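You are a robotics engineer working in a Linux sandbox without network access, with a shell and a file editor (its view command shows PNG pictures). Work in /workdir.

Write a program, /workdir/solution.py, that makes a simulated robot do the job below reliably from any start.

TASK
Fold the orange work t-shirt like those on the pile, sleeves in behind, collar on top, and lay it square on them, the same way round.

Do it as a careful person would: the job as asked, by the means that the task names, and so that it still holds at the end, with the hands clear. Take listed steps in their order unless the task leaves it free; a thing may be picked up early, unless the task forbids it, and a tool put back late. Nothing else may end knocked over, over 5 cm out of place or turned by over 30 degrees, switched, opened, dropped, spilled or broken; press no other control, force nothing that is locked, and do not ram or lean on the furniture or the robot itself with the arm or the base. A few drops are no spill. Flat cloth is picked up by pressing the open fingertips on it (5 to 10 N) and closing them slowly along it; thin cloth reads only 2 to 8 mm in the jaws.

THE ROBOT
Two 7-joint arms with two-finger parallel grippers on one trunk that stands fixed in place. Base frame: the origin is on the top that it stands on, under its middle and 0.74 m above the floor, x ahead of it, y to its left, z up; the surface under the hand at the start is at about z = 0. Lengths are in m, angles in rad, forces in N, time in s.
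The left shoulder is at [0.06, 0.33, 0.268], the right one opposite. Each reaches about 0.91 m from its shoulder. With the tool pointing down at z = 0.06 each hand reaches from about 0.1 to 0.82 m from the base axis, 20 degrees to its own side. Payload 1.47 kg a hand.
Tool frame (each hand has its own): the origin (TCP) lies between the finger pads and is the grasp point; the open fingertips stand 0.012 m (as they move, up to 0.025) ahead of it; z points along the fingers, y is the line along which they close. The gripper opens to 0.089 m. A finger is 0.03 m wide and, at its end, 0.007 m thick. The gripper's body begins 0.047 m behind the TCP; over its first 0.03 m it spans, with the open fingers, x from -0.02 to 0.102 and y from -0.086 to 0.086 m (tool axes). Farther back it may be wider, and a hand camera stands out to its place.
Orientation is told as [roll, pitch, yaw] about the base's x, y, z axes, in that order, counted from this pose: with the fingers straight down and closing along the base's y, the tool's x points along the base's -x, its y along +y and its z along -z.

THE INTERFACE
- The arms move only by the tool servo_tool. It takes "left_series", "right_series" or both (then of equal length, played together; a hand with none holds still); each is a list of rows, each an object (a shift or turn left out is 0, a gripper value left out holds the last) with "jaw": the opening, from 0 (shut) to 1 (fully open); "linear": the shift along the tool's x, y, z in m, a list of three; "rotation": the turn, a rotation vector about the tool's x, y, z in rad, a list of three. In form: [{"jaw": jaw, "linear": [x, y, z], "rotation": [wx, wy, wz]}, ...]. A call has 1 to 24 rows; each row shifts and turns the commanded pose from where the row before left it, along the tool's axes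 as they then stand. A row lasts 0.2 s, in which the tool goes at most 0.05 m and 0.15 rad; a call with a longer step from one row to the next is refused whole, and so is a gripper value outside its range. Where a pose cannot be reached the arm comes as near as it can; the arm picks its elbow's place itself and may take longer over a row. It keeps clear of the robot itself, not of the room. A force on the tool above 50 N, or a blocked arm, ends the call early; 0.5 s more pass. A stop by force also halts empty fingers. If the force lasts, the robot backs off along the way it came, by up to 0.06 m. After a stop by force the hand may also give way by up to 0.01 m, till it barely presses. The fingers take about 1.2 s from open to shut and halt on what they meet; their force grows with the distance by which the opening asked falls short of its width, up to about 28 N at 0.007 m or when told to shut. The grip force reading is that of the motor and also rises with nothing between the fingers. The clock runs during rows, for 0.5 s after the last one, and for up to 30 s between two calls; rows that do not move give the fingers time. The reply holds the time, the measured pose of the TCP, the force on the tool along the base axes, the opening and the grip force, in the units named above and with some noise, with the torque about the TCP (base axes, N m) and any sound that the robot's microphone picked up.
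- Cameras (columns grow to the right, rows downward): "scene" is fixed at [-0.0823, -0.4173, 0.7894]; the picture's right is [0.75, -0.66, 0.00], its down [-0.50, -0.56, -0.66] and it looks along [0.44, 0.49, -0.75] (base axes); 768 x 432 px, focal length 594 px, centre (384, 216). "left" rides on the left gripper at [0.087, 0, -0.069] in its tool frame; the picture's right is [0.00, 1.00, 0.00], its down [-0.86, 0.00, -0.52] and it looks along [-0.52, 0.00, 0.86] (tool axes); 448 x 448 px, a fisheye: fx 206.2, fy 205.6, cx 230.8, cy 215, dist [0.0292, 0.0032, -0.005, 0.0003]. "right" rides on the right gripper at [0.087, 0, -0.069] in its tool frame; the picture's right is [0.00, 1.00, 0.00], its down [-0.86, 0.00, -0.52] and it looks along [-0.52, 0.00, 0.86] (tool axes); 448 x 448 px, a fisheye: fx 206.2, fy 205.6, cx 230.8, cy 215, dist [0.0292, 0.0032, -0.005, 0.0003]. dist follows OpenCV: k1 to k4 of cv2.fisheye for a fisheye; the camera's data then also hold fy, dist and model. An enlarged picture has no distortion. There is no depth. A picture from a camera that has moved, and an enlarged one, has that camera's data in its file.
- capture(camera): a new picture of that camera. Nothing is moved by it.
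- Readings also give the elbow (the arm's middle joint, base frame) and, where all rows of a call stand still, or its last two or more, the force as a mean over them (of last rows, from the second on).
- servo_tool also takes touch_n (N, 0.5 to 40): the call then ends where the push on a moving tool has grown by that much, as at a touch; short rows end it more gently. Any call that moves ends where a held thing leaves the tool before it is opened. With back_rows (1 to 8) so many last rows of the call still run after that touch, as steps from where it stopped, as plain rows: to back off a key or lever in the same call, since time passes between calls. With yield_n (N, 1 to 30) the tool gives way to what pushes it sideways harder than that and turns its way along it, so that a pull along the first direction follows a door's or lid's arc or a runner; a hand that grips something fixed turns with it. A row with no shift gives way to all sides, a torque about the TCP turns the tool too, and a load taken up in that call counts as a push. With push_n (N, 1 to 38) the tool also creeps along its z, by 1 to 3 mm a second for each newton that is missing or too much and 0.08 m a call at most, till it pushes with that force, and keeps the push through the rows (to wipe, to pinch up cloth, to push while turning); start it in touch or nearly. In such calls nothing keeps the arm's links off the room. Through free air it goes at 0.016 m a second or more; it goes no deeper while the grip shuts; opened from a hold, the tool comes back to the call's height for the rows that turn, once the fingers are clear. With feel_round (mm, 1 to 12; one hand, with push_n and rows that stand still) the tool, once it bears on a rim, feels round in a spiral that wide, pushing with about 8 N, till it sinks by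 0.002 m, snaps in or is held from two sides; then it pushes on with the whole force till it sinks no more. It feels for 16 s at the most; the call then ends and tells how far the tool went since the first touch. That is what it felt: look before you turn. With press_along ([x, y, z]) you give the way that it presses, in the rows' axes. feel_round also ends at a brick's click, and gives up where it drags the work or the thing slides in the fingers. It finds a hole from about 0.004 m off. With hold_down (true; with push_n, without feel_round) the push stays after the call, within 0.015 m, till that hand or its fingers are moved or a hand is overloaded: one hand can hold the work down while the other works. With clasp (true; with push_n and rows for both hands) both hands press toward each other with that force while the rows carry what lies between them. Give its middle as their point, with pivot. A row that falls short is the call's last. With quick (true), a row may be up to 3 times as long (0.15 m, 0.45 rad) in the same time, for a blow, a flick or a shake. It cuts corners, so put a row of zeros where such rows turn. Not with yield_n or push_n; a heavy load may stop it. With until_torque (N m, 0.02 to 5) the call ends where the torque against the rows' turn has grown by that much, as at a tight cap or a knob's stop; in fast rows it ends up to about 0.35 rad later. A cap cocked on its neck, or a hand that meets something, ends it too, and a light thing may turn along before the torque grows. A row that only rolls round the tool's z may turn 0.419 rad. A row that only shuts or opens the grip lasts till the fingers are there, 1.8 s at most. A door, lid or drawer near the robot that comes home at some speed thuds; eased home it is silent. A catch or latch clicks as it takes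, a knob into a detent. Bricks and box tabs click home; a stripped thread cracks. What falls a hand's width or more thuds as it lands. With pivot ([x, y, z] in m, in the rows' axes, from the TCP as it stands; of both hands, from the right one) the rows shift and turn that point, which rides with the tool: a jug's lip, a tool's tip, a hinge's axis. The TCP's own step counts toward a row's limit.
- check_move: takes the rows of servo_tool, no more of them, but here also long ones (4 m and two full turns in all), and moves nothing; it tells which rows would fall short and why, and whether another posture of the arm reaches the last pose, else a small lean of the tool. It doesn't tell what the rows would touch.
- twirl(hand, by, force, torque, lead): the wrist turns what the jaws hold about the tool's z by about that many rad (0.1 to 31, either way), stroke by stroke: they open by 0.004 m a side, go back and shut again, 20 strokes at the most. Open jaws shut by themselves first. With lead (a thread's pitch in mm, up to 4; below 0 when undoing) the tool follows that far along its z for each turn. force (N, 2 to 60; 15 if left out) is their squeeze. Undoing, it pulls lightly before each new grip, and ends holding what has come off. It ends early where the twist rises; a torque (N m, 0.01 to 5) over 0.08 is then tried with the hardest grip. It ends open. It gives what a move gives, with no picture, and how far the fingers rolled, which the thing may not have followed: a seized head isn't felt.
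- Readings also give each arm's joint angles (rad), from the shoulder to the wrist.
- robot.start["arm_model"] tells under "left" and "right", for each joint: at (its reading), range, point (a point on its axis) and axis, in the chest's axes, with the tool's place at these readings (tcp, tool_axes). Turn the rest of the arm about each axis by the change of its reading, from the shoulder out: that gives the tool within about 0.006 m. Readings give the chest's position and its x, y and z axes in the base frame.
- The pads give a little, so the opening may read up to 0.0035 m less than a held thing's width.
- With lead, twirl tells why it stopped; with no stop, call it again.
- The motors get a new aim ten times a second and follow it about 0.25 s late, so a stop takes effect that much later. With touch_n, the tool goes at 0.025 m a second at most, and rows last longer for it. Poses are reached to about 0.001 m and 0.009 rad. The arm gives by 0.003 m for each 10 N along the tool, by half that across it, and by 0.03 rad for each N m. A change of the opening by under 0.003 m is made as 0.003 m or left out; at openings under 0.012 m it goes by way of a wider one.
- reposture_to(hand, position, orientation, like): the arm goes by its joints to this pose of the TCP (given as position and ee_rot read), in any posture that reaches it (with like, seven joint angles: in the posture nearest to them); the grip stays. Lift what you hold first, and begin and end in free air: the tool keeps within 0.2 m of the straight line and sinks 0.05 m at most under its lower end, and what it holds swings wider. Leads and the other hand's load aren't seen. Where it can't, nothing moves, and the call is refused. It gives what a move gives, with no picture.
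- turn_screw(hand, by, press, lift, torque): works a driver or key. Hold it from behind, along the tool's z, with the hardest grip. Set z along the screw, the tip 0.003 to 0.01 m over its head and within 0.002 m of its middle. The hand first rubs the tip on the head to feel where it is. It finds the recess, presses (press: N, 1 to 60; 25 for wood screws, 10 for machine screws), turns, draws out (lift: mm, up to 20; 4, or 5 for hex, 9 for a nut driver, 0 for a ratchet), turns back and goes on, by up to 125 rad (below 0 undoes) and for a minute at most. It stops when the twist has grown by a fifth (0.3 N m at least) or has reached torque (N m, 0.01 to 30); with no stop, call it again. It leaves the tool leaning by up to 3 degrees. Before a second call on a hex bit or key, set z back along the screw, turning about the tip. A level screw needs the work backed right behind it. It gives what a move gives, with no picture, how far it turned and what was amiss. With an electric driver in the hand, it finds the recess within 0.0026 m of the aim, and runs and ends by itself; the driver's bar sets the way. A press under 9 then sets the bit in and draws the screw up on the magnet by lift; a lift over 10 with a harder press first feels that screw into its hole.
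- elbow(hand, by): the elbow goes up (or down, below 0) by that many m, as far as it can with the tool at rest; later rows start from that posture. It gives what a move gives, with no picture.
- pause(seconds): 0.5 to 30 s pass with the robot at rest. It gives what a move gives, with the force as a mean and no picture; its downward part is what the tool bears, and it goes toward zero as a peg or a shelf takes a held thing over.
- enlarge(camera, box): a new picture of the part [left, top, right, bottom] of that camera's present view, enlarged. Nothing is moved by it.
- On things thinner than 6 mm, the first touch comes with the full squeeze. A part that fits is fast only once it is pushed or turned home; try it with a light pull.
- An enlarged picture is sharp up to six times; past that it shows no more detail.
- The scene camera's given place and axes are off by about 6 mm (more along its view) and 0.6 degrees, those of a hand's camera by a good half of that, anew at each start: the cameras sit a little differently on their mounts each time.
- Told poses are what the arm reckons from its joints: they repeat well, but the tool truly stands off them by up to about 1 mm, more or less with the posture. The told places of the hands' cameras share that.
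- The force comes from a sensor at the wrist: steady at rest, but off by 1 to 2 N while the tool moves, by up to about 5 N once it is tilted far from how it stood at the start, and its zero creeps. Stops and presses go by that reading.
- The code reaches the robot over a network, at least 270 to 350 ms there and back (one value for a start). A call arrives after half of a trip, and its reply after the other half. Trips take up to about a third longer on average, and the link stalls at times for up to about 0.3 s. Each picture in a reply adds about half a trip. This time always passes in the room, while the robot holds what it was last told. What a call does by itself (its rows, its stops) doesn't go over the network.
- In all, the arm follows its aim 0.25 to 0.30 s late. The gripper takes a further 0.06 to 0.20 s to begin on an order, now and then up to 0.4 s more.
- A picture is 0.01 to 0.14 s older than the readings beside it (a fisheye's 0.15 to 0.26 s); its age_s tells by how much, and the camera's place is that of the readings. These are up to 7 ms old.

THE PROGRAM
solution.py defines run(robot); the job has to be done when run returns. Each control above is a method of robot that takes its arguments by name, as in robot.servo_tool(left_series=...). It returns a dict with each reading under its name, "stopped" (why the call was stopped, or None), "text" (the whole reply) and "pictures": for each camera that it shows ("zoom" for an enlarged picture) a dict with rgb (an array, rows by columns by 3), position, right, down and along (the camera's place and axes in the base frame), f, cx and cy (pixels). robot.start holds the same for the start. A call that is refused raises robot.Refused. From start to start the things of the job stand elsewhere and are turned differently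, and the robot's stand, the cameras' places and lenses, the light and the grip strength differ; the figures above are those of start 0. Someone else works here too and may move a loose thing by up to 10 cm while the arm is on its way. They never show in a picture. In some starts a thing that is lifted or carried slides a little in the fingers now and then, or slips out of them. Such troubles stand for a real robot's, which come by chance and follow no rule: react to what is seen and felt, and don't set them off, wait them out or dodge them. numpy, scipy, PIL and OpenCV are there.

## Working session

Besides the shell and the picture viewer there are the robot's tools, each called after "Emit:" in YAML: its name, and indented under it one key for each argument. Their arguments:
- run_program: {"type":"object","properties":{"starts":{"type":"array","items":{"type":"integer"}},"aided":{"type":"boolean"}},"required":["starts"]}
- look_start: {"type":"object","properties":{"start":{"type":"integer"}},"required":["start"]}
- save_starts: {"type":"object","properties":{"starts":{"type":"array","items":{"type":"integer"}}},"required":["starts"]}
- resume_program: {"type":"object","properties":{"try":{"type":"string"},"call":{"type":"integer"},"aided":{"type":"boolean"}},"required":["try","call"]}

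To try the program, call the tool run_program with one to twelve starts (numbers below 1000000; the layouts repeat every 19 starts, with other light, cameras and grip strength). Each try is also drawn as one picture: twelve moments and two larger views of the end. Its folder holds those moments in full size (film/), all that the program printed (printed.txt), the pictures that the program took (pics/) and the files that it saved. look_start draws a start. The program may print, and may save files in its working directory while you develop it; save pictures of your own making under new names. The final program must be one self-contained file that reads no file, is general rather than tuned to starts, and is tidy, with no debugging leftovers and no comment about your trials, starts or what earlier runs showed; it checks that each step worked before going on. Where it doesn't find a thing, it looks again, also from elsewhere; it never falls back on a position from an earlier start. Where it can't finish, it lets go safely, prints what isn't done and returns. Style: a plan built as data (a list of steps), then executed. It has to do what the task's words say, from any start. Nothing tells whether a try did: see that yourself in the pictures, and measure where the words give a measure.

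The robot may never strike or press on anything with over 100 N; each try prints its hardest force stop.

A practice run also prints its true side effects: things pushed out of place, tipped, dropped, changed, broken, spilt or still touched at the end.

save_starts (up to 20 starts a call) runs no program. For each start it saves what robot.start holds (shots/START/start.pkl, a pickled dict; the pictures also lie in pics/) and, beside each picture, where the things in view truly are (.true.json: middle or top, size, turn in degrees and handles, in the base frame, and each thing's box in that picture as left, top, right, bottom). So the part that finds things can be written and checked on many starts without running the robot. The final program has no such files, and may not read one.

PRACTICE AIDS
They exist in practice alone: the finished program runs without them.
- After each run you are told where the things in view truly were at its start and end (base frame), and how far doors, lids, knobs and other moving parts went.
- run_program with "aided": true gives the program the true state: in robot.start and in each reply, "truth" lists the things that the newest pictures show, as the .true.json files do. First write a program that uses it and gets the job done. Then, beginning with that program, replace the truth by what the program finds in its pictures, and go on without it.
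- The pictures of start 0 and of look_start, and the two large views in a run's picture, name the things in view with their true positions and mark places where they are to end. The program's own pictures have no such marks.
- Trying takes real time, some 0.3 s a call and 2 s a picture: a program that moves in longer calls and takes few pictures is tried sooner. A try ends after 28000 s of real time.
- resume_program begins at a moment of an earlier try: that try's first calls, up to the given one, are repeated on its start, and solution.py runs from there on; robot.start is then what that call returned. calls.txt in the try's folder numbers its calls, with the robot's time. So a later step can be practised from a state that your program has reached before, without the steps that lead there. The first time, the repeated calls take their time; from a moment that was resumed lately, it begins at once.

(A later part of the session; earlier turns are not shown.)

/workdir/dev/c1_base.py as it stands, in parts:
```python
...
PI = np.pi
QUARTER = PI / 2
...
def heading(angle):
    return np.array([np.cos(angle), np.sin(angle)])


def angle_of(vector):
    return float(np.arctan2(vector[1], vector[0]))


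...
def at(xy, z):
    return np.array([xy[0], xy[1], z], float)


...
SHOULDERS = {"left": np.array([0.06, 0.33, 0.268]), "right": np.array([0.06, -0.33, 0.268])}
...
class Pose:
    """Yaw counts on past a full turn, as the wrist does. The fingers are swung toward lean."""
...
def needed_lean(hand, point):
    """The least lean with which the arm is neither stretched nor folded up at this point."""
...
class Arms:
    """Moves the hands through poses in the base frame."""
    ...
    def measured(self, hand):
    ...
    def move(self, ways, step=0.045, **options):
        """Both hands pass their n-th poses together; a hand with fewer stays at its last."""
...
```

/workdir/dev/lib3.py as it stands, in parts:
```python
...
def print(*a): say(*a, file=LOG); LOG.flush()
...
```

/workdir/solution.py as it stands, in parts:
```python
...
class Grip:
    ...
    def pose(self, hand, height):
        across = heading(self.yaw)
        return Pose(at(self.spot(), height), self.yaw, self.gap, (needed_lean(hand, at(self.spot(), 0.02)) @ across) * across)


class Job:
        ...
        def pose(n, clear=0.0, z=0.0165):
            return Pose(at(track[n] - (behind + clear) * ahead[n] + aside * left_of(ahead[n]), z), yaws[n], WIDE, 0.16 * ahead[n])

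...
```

```bash
cd /workdir; python3 dev/near.py > tmp/near.txt; grep "^(True" tmp/near.txt | cut -c1-200; echo; grep -E "fold_collar:628|fold_in_half:59" tmp/near.txt | cut -c1-200; tail -2 tmp/near.txt; grep -B3 -A1 "other arm" runs/019*/log.txt runs/024_start13/log.txt | cut -c1-260
```

```text
(True, '024_start13', 'pinch:444/_p:801', [((0.089), 'Lhand', 'Rfore'), ((0.089), 'Lwrist', 'Rfore'), ((0.132), 'Lcam', 'Rhand')])
(True, '019_start11', 'fold_in_half:571/<module>:74', [((0.109), 'Lhand', 'Rfore'), ((0.109), 'Lwrist', 'Rfore'), ((0.152), 'Lfore', 'Rfore')])
(True, '024_start11', 'fold_collar:628/fold_in_half:663', [((0.137), 'Lupper', 'Rfore'), ((0.137), 'Lupper', 'Rwrist'), ((0.157), 'Lupper', 'Rhand')])
(True, '024_start5', 'fold_collar:628/fold_in_half:663', [((0.14), 'Lfore', 'Rhand'), ((0.14), 'Lfore', 'Rwrist'), ((0.161), 'Lbase', 'Rcam')])
(True, '024_start9', 'fold_collar:628/fold_in_half:663', [((0.14), 'Lfore', 'Rhand'), ((0.14), 'Lfore', 'Rwrist'), ((0.144), 'Lcam', 'Rcam')])
(True, '013_start12', 'pulled', [((0.318), 'Lcam', 'Rhand'), ((0.319), 'Lcam', 'Rcam'), ((0.349), 'Lcam', 'Rwrist')])

(False, '020_start8', 'fold_in_half:593/<module>:74', [((0.11), 'Lfore', 'Rhand'), ((0.11), 'Lfore', 'Rwrist'), ((0.121), 'Lhand', 'Rcam')])
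(False, '020_start10', 'fold_in_half:592/<module>:74', [((0.113), 'Lhand', 'Rcam'), ((0.116), 'Lcam', 'Rcam'), ((0.172), 'Lhand', 'Rhand')])
(False, '020_start17', 'fold_in_half:593/<module>:74', [((0.118), 'Lfore', 'Rhand'), ((0.118), 'Lfore', 'Rwrist'), ((0.137), 'Lwrist', 'Rhand')])
(False, '020_start2', 'fold_in_half:593/<module>:74', [((0.118), 'Lfore', 'Rhand'), ((0.118), 'Lfore', 'Rwrist'), ((0.14), 'Lwrist', 'Rhand')])
(False, '020_start8', 'fold_in_half:592/<module>:74', [((0.119), 'Lcam', 'Rcam'), ((0.119), 'Lhand', 'Rcam'), ((0.192), 'Lhand', 'Rhand')])
(False, '020_start10', 'fold_in_half:593/<module>:74', [((0.124), 'Lfore', 'Rhand'), ((0.124), 'Lfore', 'Rwrist'), ((0.136), 'Lhand', 'Rcam')])
(False, '020_start3', 'fold_in_half:593/<module>:74', [((0.125), 'Lfore', 'Rhand'), ((0.125), 'Lfore', 'Rwrist'), ((0.148), 'Lwrist', 'Rhand')])
(False, '020_start4', 'fold_in_half:593/<module>:74', [((0.125), 'Lfore', 'Rhand'), ((0.125), 'Lfore', 'Rwrist'), ((0.149), 'Lwrist', 'Rhand')])
(False, '020_start17', 'fold_in_half:593/<module>:74', [((0.126), 'Lcam', 'Rcam'), ((0.126), 'Lhand', 'Rcam'), ((0.14), 'Lfore', 'Rhand')])
(False, '020_start8', 'fold_in_half:593/<module>:74', [((0.128), 'Lhand', 'Rcam'), ((0.129), 'Lcam', 'Rcam'), ((0.148), 'Lfore', 'Rhand')])
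(False, '020_start9', 'fold_in_half:593/<module>:74', [((0.129), 'Lfore', 'Rhand'), ((0.129), 'Lfore', 'Rwrist'), ((0.152), 'Lwrist', 'Rhand')])
(False, '020_start18', 'fold_in_half:593/<module>:74', [((0.13), 'Lfore', 'Rhand'), ((0.13), 'Lfore', 'Rwrist'), ((0.149), 'Lwrist', 'Rhand')])
(False, '020_start5', 'fold_in_half:593/<module>:74', [((0.13), 'Lfore', 'Rhand'), ((0.13), 'Lfore', 'Rwrist'), ((0.15), 'Lwrist', 'Rhand')])
(False, '024_start4', 'fold_collar:628/fold_in_half:663', [((0.13), 'Lcam', 'Rcam'), ((0.13), 'Lhand', 'Rcam'), ((0.15), 'Lfore', 'Rhand')])
(False, '020_start2', 'fold_in_half:593/<module>:74', [((0.131), 'Lcam', 'Rcam'), ((0.131), 'Lhand', 'Rcam'), ((0.142), 'Lfore', 'Rhand')])
(False, '020_start7', 'fold_in_half:593/<module>:74', [((0.131), 'Lfore', 'Rhand'), ((0.131), 'Lfore', 'Rwrist'), ((0.153), 'Lwrist', 'Rhand')])
(False, '024_start18', 'fold_collar:628/fold_in_half:663', [((0.132), 'Lupper', 'Rfore'), ((0.133), 'Lupper', 'Rwrist'), ((0.151), 'Lbase', 'Rfore')])
(False, '024_start4', 'fold_collar:628/fold_in_half:663', [((0.132), 'Lcam', 'Rcam'), ((0.132), 'Lhand', 'Rcam'), ((0.134), 'Lfore', 'Rhand')])
(True, '024_start11', 'fold_collar:628/fold_in_half:663', [((0.137), 'Lupper', 'Rfore'), ((0.137), 'Lupper', 'Rwrist'), ((0.157), 'Lupper', 'Rhand')])
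(False, '020_start10', 'fold_in_half:593/<module>:74', [((0.138), 'Lhand', 'Rcam'), ((0.139), 'Lcam', 'Rcam'), ((0.141), 'Lfore', 'Rhand')])
(False, '024_start3', 'fold_collar:628/fold_in_half:663', [((0.138), 'Lcam', 'Rcam'), ((0.138), 'Lhand', 'Rcam'), ((0.145), 'Lfore', 'Rhand')])
(False, '020_start3', 'fold_in_half:593/<module>:74', [((0.139), 'Lfore', 'Rhand'), ((0.139), 'Lfore', 'Rwrist'), ((0.148), 'Lcam', 'Rcam')])
(False, '020_start5', 'fold_in_half:593/<module>:74', [((0.139), 'Lfore', 'Rhand'), ((0.139), 'Lfore', 'Rwrist'), ((0.148), 'Lhand', 'Rcam')])
(True, '024_start5', 'fold_collar:628/fold_in_half:663', [((0.14), 'Lfore', 'Rhand'), ((0.14), 'Lfore', 'Rwrist'), ((0.161), 'Lbase', 'Rcam')])
(True, '024_start9', 'fold_collar:628/fold_in_half:663', [((0.14), 'Lfore', 'Rhand'), ((0.14), 'Lfore', 'Rwrist'), ((0.144), 'Lcam', 'Rcam')])
(False, '024_start3', 'fold_collar:628/fold_in_half:663', [((0.141), 'Lcam', 'Rcam'), ((0.141), 'Lhand', 'Rcam'), ((0.146), 'Lfore', 'Rhand')])
(False, '020_start17', 'fold_in_half:592/<module>:74', [((0.142), 'Lcam', 'Rcam'), ((0.142), 'Lhand', 'Rcam'), ((0.189), 'Lhand', 'Rhand')])
(False, '020_start9', 'fold_in_half:593/<module>:74', [((0.143), 'Lcam', 'Rcam'), ((0.143), 'Lhand', 'Rcam'), ((0.153), 'Lfore', 'Rhand')])
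(False, '024_start9', 'fold_collar:628/fold_in_half:663', [((0.143), 'Lcam', 'Rcam'), ((0.143), 'Lhand', 'Rcam'), ((0.162), 'Lfore', 'Rhand')])
(False, '020_start4', 'fold_in_half:593/<module>:74', [((0.145), 'Lhand', 'Rcam'), ((0.146), 'Lcam', 'Rcam'), ((0.146), 'Lfore', 'Rhand')])
(False, '020_start7', 'fold_in_half:593/<module>:74', [((0.148), 'Lhand', 'Rcam'), ((0.149), 'Lcam', 'Rcam'), ((0.157), 'Lfore', 'Rhand')])
(False, '020_start11', 'fold_in_half:593/<module>:74', [((0.149), 'Lfore', 'Rhand'), ((0.149), 'Lfore', 'Rwrist'), ((0.173), 'Lfore', 'Rfore')])
(False, '024_start7', 'fold_collar:628/fold_in_half:663', [((0.149), 'Lupper', 'Rwrist'), ((0.15), 'Lupper', 'Rhand'), ((0.153), 'Lcam', 'Rcam')])
{'upper': (array([0.06 , 0.33 , 0.268]), array([0.074, 0.332, 0.561])), 'elbow': (array([0.074, 0.332, 0.561]), array([0.126, 0.321, 0.558])), 'off': (array([0.126, 0.321, 0.558]), array([0.186, 0.31 , 0.605])), 'fore': (array([0.186, 0.31 , 0.605]), array([0.389, 0.261, 0.334])), 'wrist': (array([0.389, 0.261, 0.334]), array([0.463, 0.244, 0.333])), 'hand': (array([0.463, 0.244, 0.333]), array([0.462, 0.243, 0.157])), 'cam': (array([0.462, 0.243, 0.157]), array([0.458, 0.143, 0.157])), 'base': (array([0.06 , 0.33 , 0.268]), array([0.06, 0.33, 0.  ]))}
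{'upper': (array([ 0.06 , -0.33 ,  0.268]), array([ 0.058, -0.15 ,  0.499])), 'elbow': (array([ 0.058, -0.15 ,  0.499]), array([ 0.075, -0.111,  0.469])), 'off': (array([ 0.075, -0.111,  0.469]), array([ 0.075, -0.064,  0.53 ])), 'fore': (array([ 0.075, -0.064,  0.53 ]), array([0.187, 0.193, 0.333])), 'wrist': (array([0.187, 0.193, 0.333]), array([0.217, 0.263, 0.331])), 'hand': (array([0.217, 0.263, 0.331]), array([0.218, 0.259, 0.155])), 'cam': (array([0.218, 0.259, 0.155]), array([0.222, 0.359, 0.153])), 'base': (array([ 0.06 , -0.33 ,  0.268]), array([ 0.06, -0.33,  0.  ]))}
runs/019_start11/log.txt-== fold_in_half:571/<module>:74 t=95.6 real 2292 
runs/019_start11/log.txt-    l [0.2796, -0.17, 0.1861] F [3.9, 0.7, -0.5] M [-0.03, -0.09, -0.07] w 0.0043 16.2 q [0.62, 0.34, 0.61, 1.79, -0.23, 1.07, -0.24]
runs/019_start11/log.txt-    r [0.5548, -0.129, 0.1973] F [-4.2, -0.9, -0.5] M [0.03, 0.08, 0.03] w 0.0035 24.7 q [0.86, 0.28, -0.53, 1.82, 0.16, 1.09, -1.32]
runs/019_start11/log.txt:NOTE left hand out of reach, approached as far as the arm can: row 8 (row 8: the arm would meet the other arm; short by 0.023 m and 0.0 rad)
--
runs/024_start13/log.txt-    r [0.447, 0.0448, 0.0471] F [-0.2, 0.3, -0.6] M [0.03, 0.01, 0.01] w 0.0076 21.1 q [1.69, 0.85, -1.07, 1.89, 0.91, 0.98, 0.26]
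runs/024_start13/log.txt-== pinch:444/_p:801 t=216.6 real 2271 
runs/024_start13/log.txt-    l [0.2148, 0.0579, 0.0649] F [0.4, 0.2, -0.5] M [-0.04, 0.05, 0.0] w 0.0696 0.1 q [0.02, -0.4, 1.13, 2.77, 0.62, 0.64, 0.53]
runs/024_start13/log.txt:NOTE left hand out of reach, approached as far as the arm can: row 3 (row 3: the arm would meet the other arm; short by 0.007 m and 0.0 rad)
runs/024_start13/log.txt-== press_and_shut:452/pinch:436 t=218.5 real 2310 
```

```bash
cd /workdir; grep STOPPED runs/024_start10/log.txt; cat > dev/probe.py <<'E'

def run(robot):
    arms = Arms(robot)
    def go(tag, ways, **k):
        try: arms.move(ways, **k); ok = "ok"
        except Trouble as t: ok = str(t)
        r = arms.reading
        print(tag, ok, [l for l in r["text"].split("\n") if "short" in l], r["left_position"], r["right_position"], np.round(r["left_joint angles"], 2).tolist(), np.round(r["right_joint angles"], 2).tolist())
        return ok == "ok" and "short" not in r["text"]
    def park(): go("park", {"left": [Pose((0.42, 0.25, 0.3), PI, 0.045)], "right": [Pose((0.40, -0.3, 0.3), PI, 0.045)]})
    park()
    for opening in (0.045, 0.007):
        go("spine", {"left": [Pose((0.24, 0.15, 0.3), PI, opening), Pose((0.27, 0.0, 0.075), PI)], "right": [Pose((0.48, -0.1, 0.26), PI, opening), Pose((0.48, 0.0, 0.075), PI)]})
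        for sep in (0.19, 0.18, 0.17, 0.16, 0.15, 0.14):
            if not go("sep %.2f" % sep, {"right": [Pose((0.27 + sep, 0.0, 0.075), PI)]}): break
        go("up", {"left": [Pose((0.25, 0.15, 0.3), PI)], "right": [Pose((0.48, -0.1, 0.26), PI)]})
    for sep in (0.2, 0.18, 0.165):
        def P(x, y, z, turn, lean=None):
            return {h: [Pose(at((x, y) + s * sep / 2 * heading(turn), z), PI + turn, None, None if lean is None else needed_lean(h, at((x, y) + s * sep / 2 * heading(turn), z)) + lean)] for h, s in (("left", -1), ("right", 1))}
        go("hang %.3f" % sep, P(0.39, 0.1, 0.45, 0)); go("turn", P(0.5, -0.19, 0.45, -QUARTER)); go("land", P(0.59, -0.19, 0.37, -QUARTER, (0.3, 0))); go("end", P(0.235, -0.19, 0.085, -QUARTER))
        go("up", {"left": [Pose((0.36, 0.0, 0.3), 2.0), Pose((0.26, 0.15, 0.3), PI)], "right": [Pose((0.36, -0.3, 0.3), 2.0), Pose((0.48, -0.1, 0.3), PI)]})
    park()
    for x in (0.23, 0.255, 0.28):
        def Q(y, z, dx=0): return {"left": [Pose((x + 0.2 + dx, y - 0.012, z), PI - 0.06)], "right": [Pose((x + dx, y, z), PI - 0.06)]}
        go("start %.3f" % x, Q(-0.23, 0.2, -0.033)); go("drag", Q(-0.35, 0.075, -0.04)); go("apex", Q(0.0, 0.25, -0.02))
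        for y, z in ((0.26, 0.085), (0.3, 0.075), (0.33, 0.07), (0.36, 0.07)):
            if not go("y %.2f" % y, Q(y, z)): break
        go("back", Q(0.05, 0.25))
    park()
    go("far", {"right": [Pose((0.3, -0.6, 0.3), PI), Pose((0.3, -0.6, 0.3), QUARTER), Pose((0.38, -0.35, 0.12), QUARTER), Pose((0.45, -0.17, 0.44), PI)]})
    r = arms.reading
    a = angle_of(np.subtract(r["right_position"], SHOULDERS["right"]))
    r = robot.reposture_to(hand="right", position=r["right_position"], orientation=r["right_ee_rot"], like=[a, -0.2, 0, 1.7, 0, 1.6, a])
    print(r["text"]); print(list(r))
    arms.reading = r; arms.pose["right"] = arms.measured("right")
    go("after", {"right": [Pose((0.48, -0.1, 0.26), PI), Pose((0.48, 0.0, 0.09), PI)]})
    park()
E
cat dev/c1_base.py dev/probe.py > solution.py
```

```text
== press_and_shut:458/pinch:436 t=124.8 real 1559 STOPPED stopped in row 8 (right hand): the held thing left the tool; the commanded pose is now the measured one
```

Emit:
run_program:
  starts: [3]
  aided: true

```text
start 3: the program ran to its end; ended at 151 s after 63 calls; force stops 0; side effects: none; picture: runs/025_start3/film.png
truly, at the start (base frame, m): orange work t-shirt middle [0.227, -0.158, 0.017], its own corners (two of the hem, then the upper outer ends) [[0.46, 0.019, 0.002], [0.013, -0.084, 0.002], [0.359, -0.398, 0.002], [0.26, -0.085, 0.07]], the middle of its top edge [0.253, -0.215, 0.04], 35% lying open; folded orange t-shirt middle [0.208, -0.585, 0.029], turned -95.0 degrees; folded orange t-shirt middle [0.213, -0.588, 0.009], turned -97.0 degrees
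truly, at the end (base frame, m): orange work t-shirt middle [0.227, -0.157, 0.017], its own corners (two of the hem, then the upper outer ends) [[0.46, 0.019, 0.002], [0.013, -0.084, 0.002], [0.359, -0.398, 0.001], [0.249, -0.082, 0.063]], the middle of its top edge [0.253, -0.215, 0.04], 35% lying open; folded orange t-shirt middle [0.208, -0.585, 0.029], turned -95.0 degrees; folded orange t-shirt middle [0.213, -0.588, 0.009], turned -97.0 degrees
 -0.0022, 0.2491] [0.07, 0.22, 0.7, 1.76, -0.16, 1.21, 0.76] [0.65, -0.32, 0.33, 2.29, 0.12, 1.16, 0.98]
y 0.26 ok [] [0.4785, 0.2483, 0.0827] [0.2782, 0.2575, 0.0829] [-0.25, 0.11, 0.44, 2.39, -0.08, 0.65, 0.2] [0.92, 0.72, 0.39, 1.48, -0.3, 1.0, 1.45]
y 0.30 ok [] [0.4781, 0.2882, 0.0734] [0.2774, 0.2974, 0.0732] [-0.3, 0.11, 0.4, 2.42, -0.08, 0.62, 0.1] [1.0, 0.88, 0.37, 1.24, -0.32, 1.08, 1.46]
y 0.33 ok [] [0.4784, 0.3176, 0.0682] [0.2782, 0.3279, 0.0699] [-0.34, 0.12, 0.36, 2.43, -0.08, 0.6, 0.04] [1.05, 0.97, 0.35, 1.09, -0.33, 1.09, 1.46]
y 0.36 ok [] [0.478, 0.3478, 0.068] [0.278, 0.357, 0.069] [-0.38, 0.12, 0.33, 2.43, -0.07, 0.6, -0.04] [1.07, 1.0, 0.34, 1.06, -0.34, 0.99, 1.47]
back ok [] [0.4784, 0.037, 0.2479] [0.2789, 0.0478, 0.2491] [0.02, 0.15, 0.63, 1.83, -0.1, 1.19, 0.63] [0.62, -0.13, 0.4, 2.11, 0.06, 1.15, 1.06]
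park ok [] [0.4178, 0.2495, 0.2989] [0.3997, -0.3021, 0.2992] [-0.23, -0.41, 0.37, 2.21, 0.15, 1.32, 0.08] [0.35, -0.48, -0.21, 2.28, -0.1, 1.34, 0.18]
far ok [] [0.418, 0.249, 0.2988] [0.4502, -0.1717, 0.4394] [-0.22, -0.41, 0.37, 2.21, 0.15, 1.32, 0.08] [0.4, -0.12, -0.02, 1.56, 0.0, 1.7, 0.38]
time: 144.9
left_position: [0.418, 0.249, 0.2988]
left_ee_rot: [0.0, 0.0, 3.14]
left_force: [-0.2, -0.4, 0.4]
left_wrist_torque: [0.07, -0.03, 0.01]
left_width: 0.0453
left_grip_force: 0.0
left_joint angles: [-0.225, -0.412, 0.374, 2.21, 0.152, 1.321, 0.079]
left_elbow: [-0.006, 0.295, 0.5561]
right_position: [0.4501, -0.1715, 0.4393]
right_ee_rot: [0.0, -0.003, -3.138]
right_force: [0.2, 0.1, 0.2]
right_wrist_torque: [-0.02, 0.02, 0.0]
right_width: 0.0444
right_grip_force: 0.1
right_joint angles: [0.405, -0.122, -0.017, 1.564, 0.0, 1.703, 0.384]
right_elbow: [0.0751, -0.3239, 0.5651]
chest position: [-0.0, -0.0002, 0.268]
chest axes: [[1.0, 0.0, 0.0], [0.0, 1.0, 0.0], [0.0, 0.0, 1.0]]
['stopped', 'text', 'time', 'left_position', 'left_ee_rot', 'left_force', 'left_wrist_torque', 'left_width', 'left_grip_force', 'left_joint angles', 'left_elbow', 'right_position', 'right_ee_rot', 'right_force', 'right_wrist_torque', 'right_width', 'right_grip_force', 'right_joint angles', 'right_elbow', 'chest position', 'chest axes', 'truth', 'pictures']
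after ok [] [0.418, 0.2491, 0.2988] [0.4806, -0.0002, 0.0907] [-0.22, -0.41, 0.37, 2.21, 0.15, 1.32, 0.08] [0.55, 0.39, 0.12, 1.95, -0.06, 0.81, 0.7]
park ok [] [0.4184, 0.2501, 0.2987] [0.4003, -0.2995, 0.3002] [-0.23, -0.41, 0.37, 2.21, 0.15, 1.32, 0.08] [0.26, -0.47, -0.13, 2.28, -0.06, 1.34, 0.15]
```

```bash
cd /workdir; head -52 runs/025_start3/printed.txt | cut -c1-330
```

```text
park ok [] [0.4196, 0.2511, 0.2991] [0.4004, -0.3004, 0.3008] [0.34, -0.38, -0.1, 2.21, -0.04, 1.31, 0.26] [-0.4, -0.52, 0.39, 2.27, 0.19, 1.35, -0.1]
spine ok [] [0.2694, 0.0004, 0.0746] [0.4792, -0.0002, 0.0751] [0.42, 0.02, 0.58, 2.52, -0.02, 0.6, 1.02] [0.01, 0.53, 0.72, 1.95, -0.47, 0.83, 0.98]
sep 0.19 ok [] [0.2699, 0.0006, 0.0745] [0.46, -0.0008, 0.0755] [0.42, 0.02, 0.58, 2.52, -0.02, 0.6, 1.02] [0.0, 0.48, 0.73, 2.02, -0.45, 0.8, 1.0]
sep 0.18 ok [] [0.2698, 0.0006, 0.0746] [0.4501, -0.0005, 0.0755] [0.42, 0.02, 0.58, 2.52, -0.02, 0.6, 1.02] [0.0, 0.46, 0.74, 2.05, -0.44, 0.79, 1.01]
sep 0.17 ok [] [0.2698, 0.0006, 0.0746] [0.4402, -0.0004, 0.0751] [0.42, 0.02, 0.58, 2.52, -0.02, 0.6, 1.02] [-0.0, 0.44, 0.75, 2.08, -0.43, 0.78, 1.02]
sep 0.16 ok [] [0.2689, 0.0006, 0.0744] [0.4309, -0.0013, 0.0753] [0.43, 0.02, 0.58, 2.53, -0.03, 0.6, 1.03] [-0.01, 0.42, 0.76, 2.11, -0.42, 0.77, 1.02]
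sep 0.15 ok [] [0.2651, 0.0006, 0.0737] [0.4241, -0.0017, 0.0756] [0.43, 0.01, 0.59, 2.54, -0.05, 0.58, 1.05] [-0.01, 0.41, 0.77, 2.12, -0.39, 0.77, 1.02]
sep 0.14 ok [] [0.2617, 0.0002, 0.0736] [0.4178, -0.0026, 0.0768] [0.44, -0.0, 0.6, 2.56, -0.07, 0.57, 1.08] [-0.02, 0.4, 0.78, 2.14, -0.37, 0.77, 1.01]
up ok [] [0.2494, 0.1505, 0.2987] [0.4799, -0.1003, 0.2606] [0.46, -0.79, 0.21, 2.47, 0.15, 1.44, 0.59] [-0.3, 0.01, 0.8, 1.94, -0.01, 1.19, 0.51]
spine ok [] [0.27, 0.0009, 0.0743] [0.4799, -0.0, 0.0752] [0.4, 0.02, 0.6, 2.52, -0.02, 0.61, 1.02] [0.0, 0.54, 0.73, 1.95, -0.48, 0.84, 0.99]
sep 0.19 ok [] [0.2699, 0.001, 0.0741] [0.4599, -0.0007, 0.075] [0.4, 0.02, 0.6, 2.52, -0.02, 0.6, 1.02] [-0.0, 0.49, 0.74, 2.02, -0.46, 0.8, 1.01]
sep 0.18 ok [] [0.2699, 0.001, 0.0741] [0.4502, -0.0007, 0.0747] [0.4, 0.02, 0.6, 2.52, -0.02, 0.6, 1.02] [-0.01, 0.47, 0.75, 2.05, -0.45, 0.79, 1.02]
sep 0.17 ok [] [0.2699, 0.001, 0.0741] [0.4402, -0.0004, 0.075] [0.4, 0.02, 0.6, 2.52, -0.02, 0.6, 1.02] [-0.01, 0.44, 0.76, 2.08, -0.44, 0.78, 1.02]
sep 0.16 ok [] [0.269, 0.0007, 0.074] [0.4308, -0.0005, 0.0752] [0.4, 0.02, 0.61, 2.53, -0.03, 0.6, 1.03] [-0.02, 0.42, 0.77, 2.11, -0.43, 0.77, 1.03]
sep 0.15 ok [] [0.2652, 0.0006, 0.0737] [0.4245, -0.0012, 0.0761] [0.41, 0.01, 0.61, 2.54, -0.05, 0.58, 1.05] [-0.02, 0.41, 0.78, 2.12, -0.4, 0.77, 1.02]
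sep 0.14 ok [] [0.2619, 0.0007, 0.0732] [0.4182, -0.0023, 0.0764] [0.42, -0.0, 0.62, 2.56, -0.07, 0.57, 1.08] [-0.03, 0.4, 0.8, 2.13, -0.38, 0.78, 1.02]
up ok [] [0.25, 0.1511, 0.2983] [0.4803, -0.1008, 0.2601] [0.44, -0.79, 0.22, 2.47, 0.16, 1.44, 0.57] [-0.37, 0.02, 0.87, 1.94, -0.02, 1.19, 0.51]
hang 0.200 ok [] [0.2888, 0.1008, 0.4491] [0.4908, 0.1004, 0.4491] [0.39, -0.45, 0.27, 1.81, 0.12, 1.77, 0.65] [0.15, 0.39, 0.92, 1.13, -0.38, 1.44, 0.97]
turn ok [] [0.499, -0.0892, 0.449] [0.5004, -0.2906, 0.4501] [0.53, 0.28, 0.31, 1.16, -0.1, 1.4, -0.76] [-0.5, -0.04, 0.56, 1.44, 0.03, 1.74, 1.64]
land ok [] [0.5893, -0.0883, 0.3688] [0.5899, -0.2898, 0.3695] [0.52, 0.28, 0.23, 1.51, -0.37, 0.83, -0.66] [-0.48, -0.07, 0.55, 1.79, 0.01, 1.11, 1.64]
end ok [] [0.2346, -0.0879, 0.0832] [0.2354, -0.2906, 0.0858] [0.72, 0.19, 0.46, 2.29, -0.13, 0.69, -0.29] [-0.24, -0.74, 0.56, 3.01, 0.4, 1.06, 1.48]
up ok [] [0.2595, 0.1513, 0.2983] [0.48, -0.0997, 0.3004] [0.38, -0.77, 0.25, 2.46, 0.17, 1.44, 0.54] [-0.02, 0.0, 0.52, 1.83, -0.0, 1.31, 0.5]
hang 0.180 ok [] [0.2995, 0.1015, 0.4492] [0.4807, 0.1, 0.4497] [0.33, -0.44, 0.29, 1.8, 0.12, 1.76, 0.63] [0.32, 0.32, 0.66, 1.14, -0.23, 1.44, 0.91]
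turn ok [] [0.5, -0.0976, 0.4492] [0.5004, -0.2798, 0.4501] [0.49, 0.3, 0.37, 1.15, -0.13, 1.38, -0.73] [-0.15, -0.03, 0.26, 1.43, 0.0, 1.74, 1.67]
land ok [] [0.5894, -0.0985, 0.3689] [0.5901, -0.2794, 0.3703] [0.49, 0.3, 0.29, 1.5, -0.41, 0.82, -0.63] [-0.15, -0.05, 0.25, 1.78, -0.02, 1.12, 1.68]
end ok [] [0.2361, -0.0992, 0.0848] [0.2353, -0.2808, 0.0854] [0.69, 0.22, 0.5, 2.25, -0.17, 0.7, -0.26] [-0.02, -0.69, 0.36, 3.02, 0.26, 1.01, 1.65]
up ok [] [0.2599, 0.1509, 0.2992] [0.4801, -0.0995, 0.3001] [0.32, -0.78, 0.28, 2.46, 0.2, 1.44, 0.5] [0.21, 0.0, 0.29, 1.83, 0.0, 1.31, 0.5]
hang 0.165 ok [] [0.3086, 0.1039, 0.4497] [0.4751, 0.0964, 0.4512] [0.26, -0.44, 0.32, 1.79, 0.15, 1.75, 0.6] [0.46, 0.28, 0.44, 1.16, -0.13, 1.44, 0.86]
turn ok [] [0.4999, -0.1053, 0.4509] [0.5002, -0.2727, 0.4505] [0.45, 0.31, 0.44, 1.15, -0.16, 1.36, -0.7] [0.05, -0.03, 0.08, 1.43, 0.0, 1.74, 1.7]
land ok [] [0.5904, -0.106, 0.3686] [0.5899, -0.2723, 0.3706] [0.45, 0.31, 0.34, 1.51, -0.45, 0.79, -0.59] [0.05, -0.05, 0.07, 1.78, -0.04, 1.12, 1.7]
end ok [] [0.236, -0.1063, 0.0842] [0.2357, -0.2737, 0.0859] [0.64, 0.25, 0.55, 2.23, -0.2, 0.7, -0.23] [0.19, -0.68, 0.15, 3.03, 0.11, 0.98, 1.79]
up ok [] [0.2601, 0.1511, 0.299] [0.479, -0.1007, 0.3] [0.25, -0.79, 0.33, 2.45, 0.24, 1.46, 0.46] [0.46, -0.0, 0.04, 1.84, 0.0, 1.31, 0.5]
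park ok [] [0.4187, 0.2518, 0.2986] [0.4009, -0.2993, 0.3006] [0.08, -0.38, 0.12, 2.22, 0.04, 1.31, 0.18] [0.33, -0.47, -0.19, 2.27, -0.09, 1.34, 0.17]
start 0.230 ok [] [0.3964, -0.2409, 0.1975] [0.1971, -0.2305, 0.2005] [0.75, 0.75, 0.49, 1.12, -0.34, 1.31, 1.14] [0.46, -0.9, 0.14, 2.78, 0.09, 1.5, 0.57]
drag ok [] [0.3919, -0.3597, 0.0739] [0.1906, -0.3502, 0.0757] [0.91, 1.07, 0.4, 1.0, -0.45, 0.83, 1.26] [0.12, -0.69, -0.34, 3.05, -0.22, 1.14, 0.09]
apex ok [] [0.4098, -0.0114, 0.2484] [0.2095, -0.0013, 0.2504] [0.24, 0.06, 0.55, 1.92, -0.03, 1.17, 0.74] [0.62, -0.43, 0.46, 2.35, 0.2, 1.19, 1.03]
y 0.26 ok [] [0.4293, 0.2494, 0.0832] [0.2283, 0.2587, 0.0842] [-0.02, -0.04, 0.24, 2.56, 0.02, 0.63, 0.14] [0.89, 0.7, 0.52, 1.56, -0.4, 0.99, 1.59]
y 0.30 ok [] [0.4292, 0.2893, 0.0736] [0.2295, 0.2975, 0.0747] [-0.07, -0.04, 0.18, 2.59, 0.01, 0.59, 0.04] [0.98, 0.84, 0.49, 1.34, -0.41, 1.06, 1.59]
y 0.33 ok [] [0.4291, 0.3189, 0.0683] [0.2297, 0.3278, 0.0687] [-0.11, -0.03, 0.14, 2.6, 0.01, 0.57, -0.04] [1.05, 0.97, 0.46, 1.12, -0.42, 1.14, 1.57]
y 0.36 ok [] [0.4294, 0.3484, 0.0689] [0.2291, 0.3581, 0.0697] [-0.14, -0.03, 0.09, 2.6, 0.0, 0.57, -0.11] [1.08, 1.01, 0.45, 1.06, -0.44, 1.06, 1.58]
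back ok [] [0.4297, 0.04, 0.248] [0.2296, 0.0487, 0.2496] [0.18, -0.01, 0.48, 1.99, 0.01, 1.16, 0.6] [0.56, -0.23, 0.54, 2.19, 0.13, 1.16, 1.1]
start 0.255 ok [] [0.4219, -0.2411, 0.1987] [0.2218, -0.2317, 0.2001] [0.7, 0.78, 0.52, 1.11, -0.38, 1.28, 1.12] [0.45, -0.88, 0.08, 2.78, 0.05, 1.41, 0.54]
drag ok [] [0.4152, -0.3605, 0.0733] [0.2148, -0.3521, 0.0754] [0.87, 1.1, 0.42, 0.97, -0.49, 0.8, 1.25] [0.13, -0.67, -0.34, 3.04, -0.24, 1.05, 0.1]
apex ok [] [0.4338, -0.0112, 0.2484] [0.2343, -0.0014, 0.2498] [0.16, 0.13, 0.61, 1.85, -0.08, 1.18, 0.74] [0.62, -0.37, 0.4, 2.32, 0.16, 1.18, 1.0]
y 0.26 ok [] [0.4534, 0.2491, 0.0836] [0.254, 0.2578, 0.0834] [-0.12, 0.03, 0.32, 2.48, -0.01, 0.64, 0.16] [0.9, 0.71, 0.46, 1.53, -0.35, 0.99, 1.51]
y 0.30 ok [] [0.4537, 0.288, 0.0735] [0.2533, 0.2973, 0.0735] [-0.16, 0.04, 0.27, 2.51, -0.02, 0.6, 0.07] [0.99, 0.86, 0.43, 1.3, -0.36, 1.06, 1.52]
y 0.33 ok [] [0.4539, 0.3183, 0.0689] [0.2536, 0.328, 0.0687] [-0.2, 0.04, 0.23, 2.52, -0.02, 0.58, -0.01] [1.05, 0.98, 0.41, 1.09, -0.37, 1.13, 1.51]
y 0.36 ok [] [0.4538, 0.3482, 0.0686] [0.254, 0.3576, 0.0688] [-0.24, 0.04, 0.19, 2.52, -0.02, 0.58, -0.09] [1.08, 1.01, 0.39, 1.05, -0.39, 1.03, 1.52]
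back ok [] [0.4539, 0.0378, 0.2482] [0.2537, 0.0467, 0.2483] [0.11, 0.07, 0.54, 1.91, -0.04, 1.17, 0.61] [0.59, -0.19, 0.47, 2.16, 0.09, 1.15, 1.08]
start 0.280 ok [] [0.447, -0.2418, 0.199] [0.2469, -0.2322, 0.199] [0.66, 0.8, 0.55, 1.09, -0.42, 1.23, 1.11] [0.44, -0.88, 0.04, 2.8, 0.02, 1.31, 0.51]
drag ok [] [0.4393, -0.3615, 0.0723] [0.2395, -0.3525, 0.0751] [0.85, 1.13, 0.44, 0.94, -0.54, 0.76, 1.24] [0.16, -0.66, -0.36, 3.04, -0.26, 0.96, 0.13]
apex ok [] [0.4591, -0.012, 0.2486] [0.2592, -0.0022, 0.2491] [0.07, 0.22, 0.7, 1.76, -0.16, 1.21, 0.76] [0.65, -0.32, 0.33, 2.29, 0.12, 1.16, 0.98]
```

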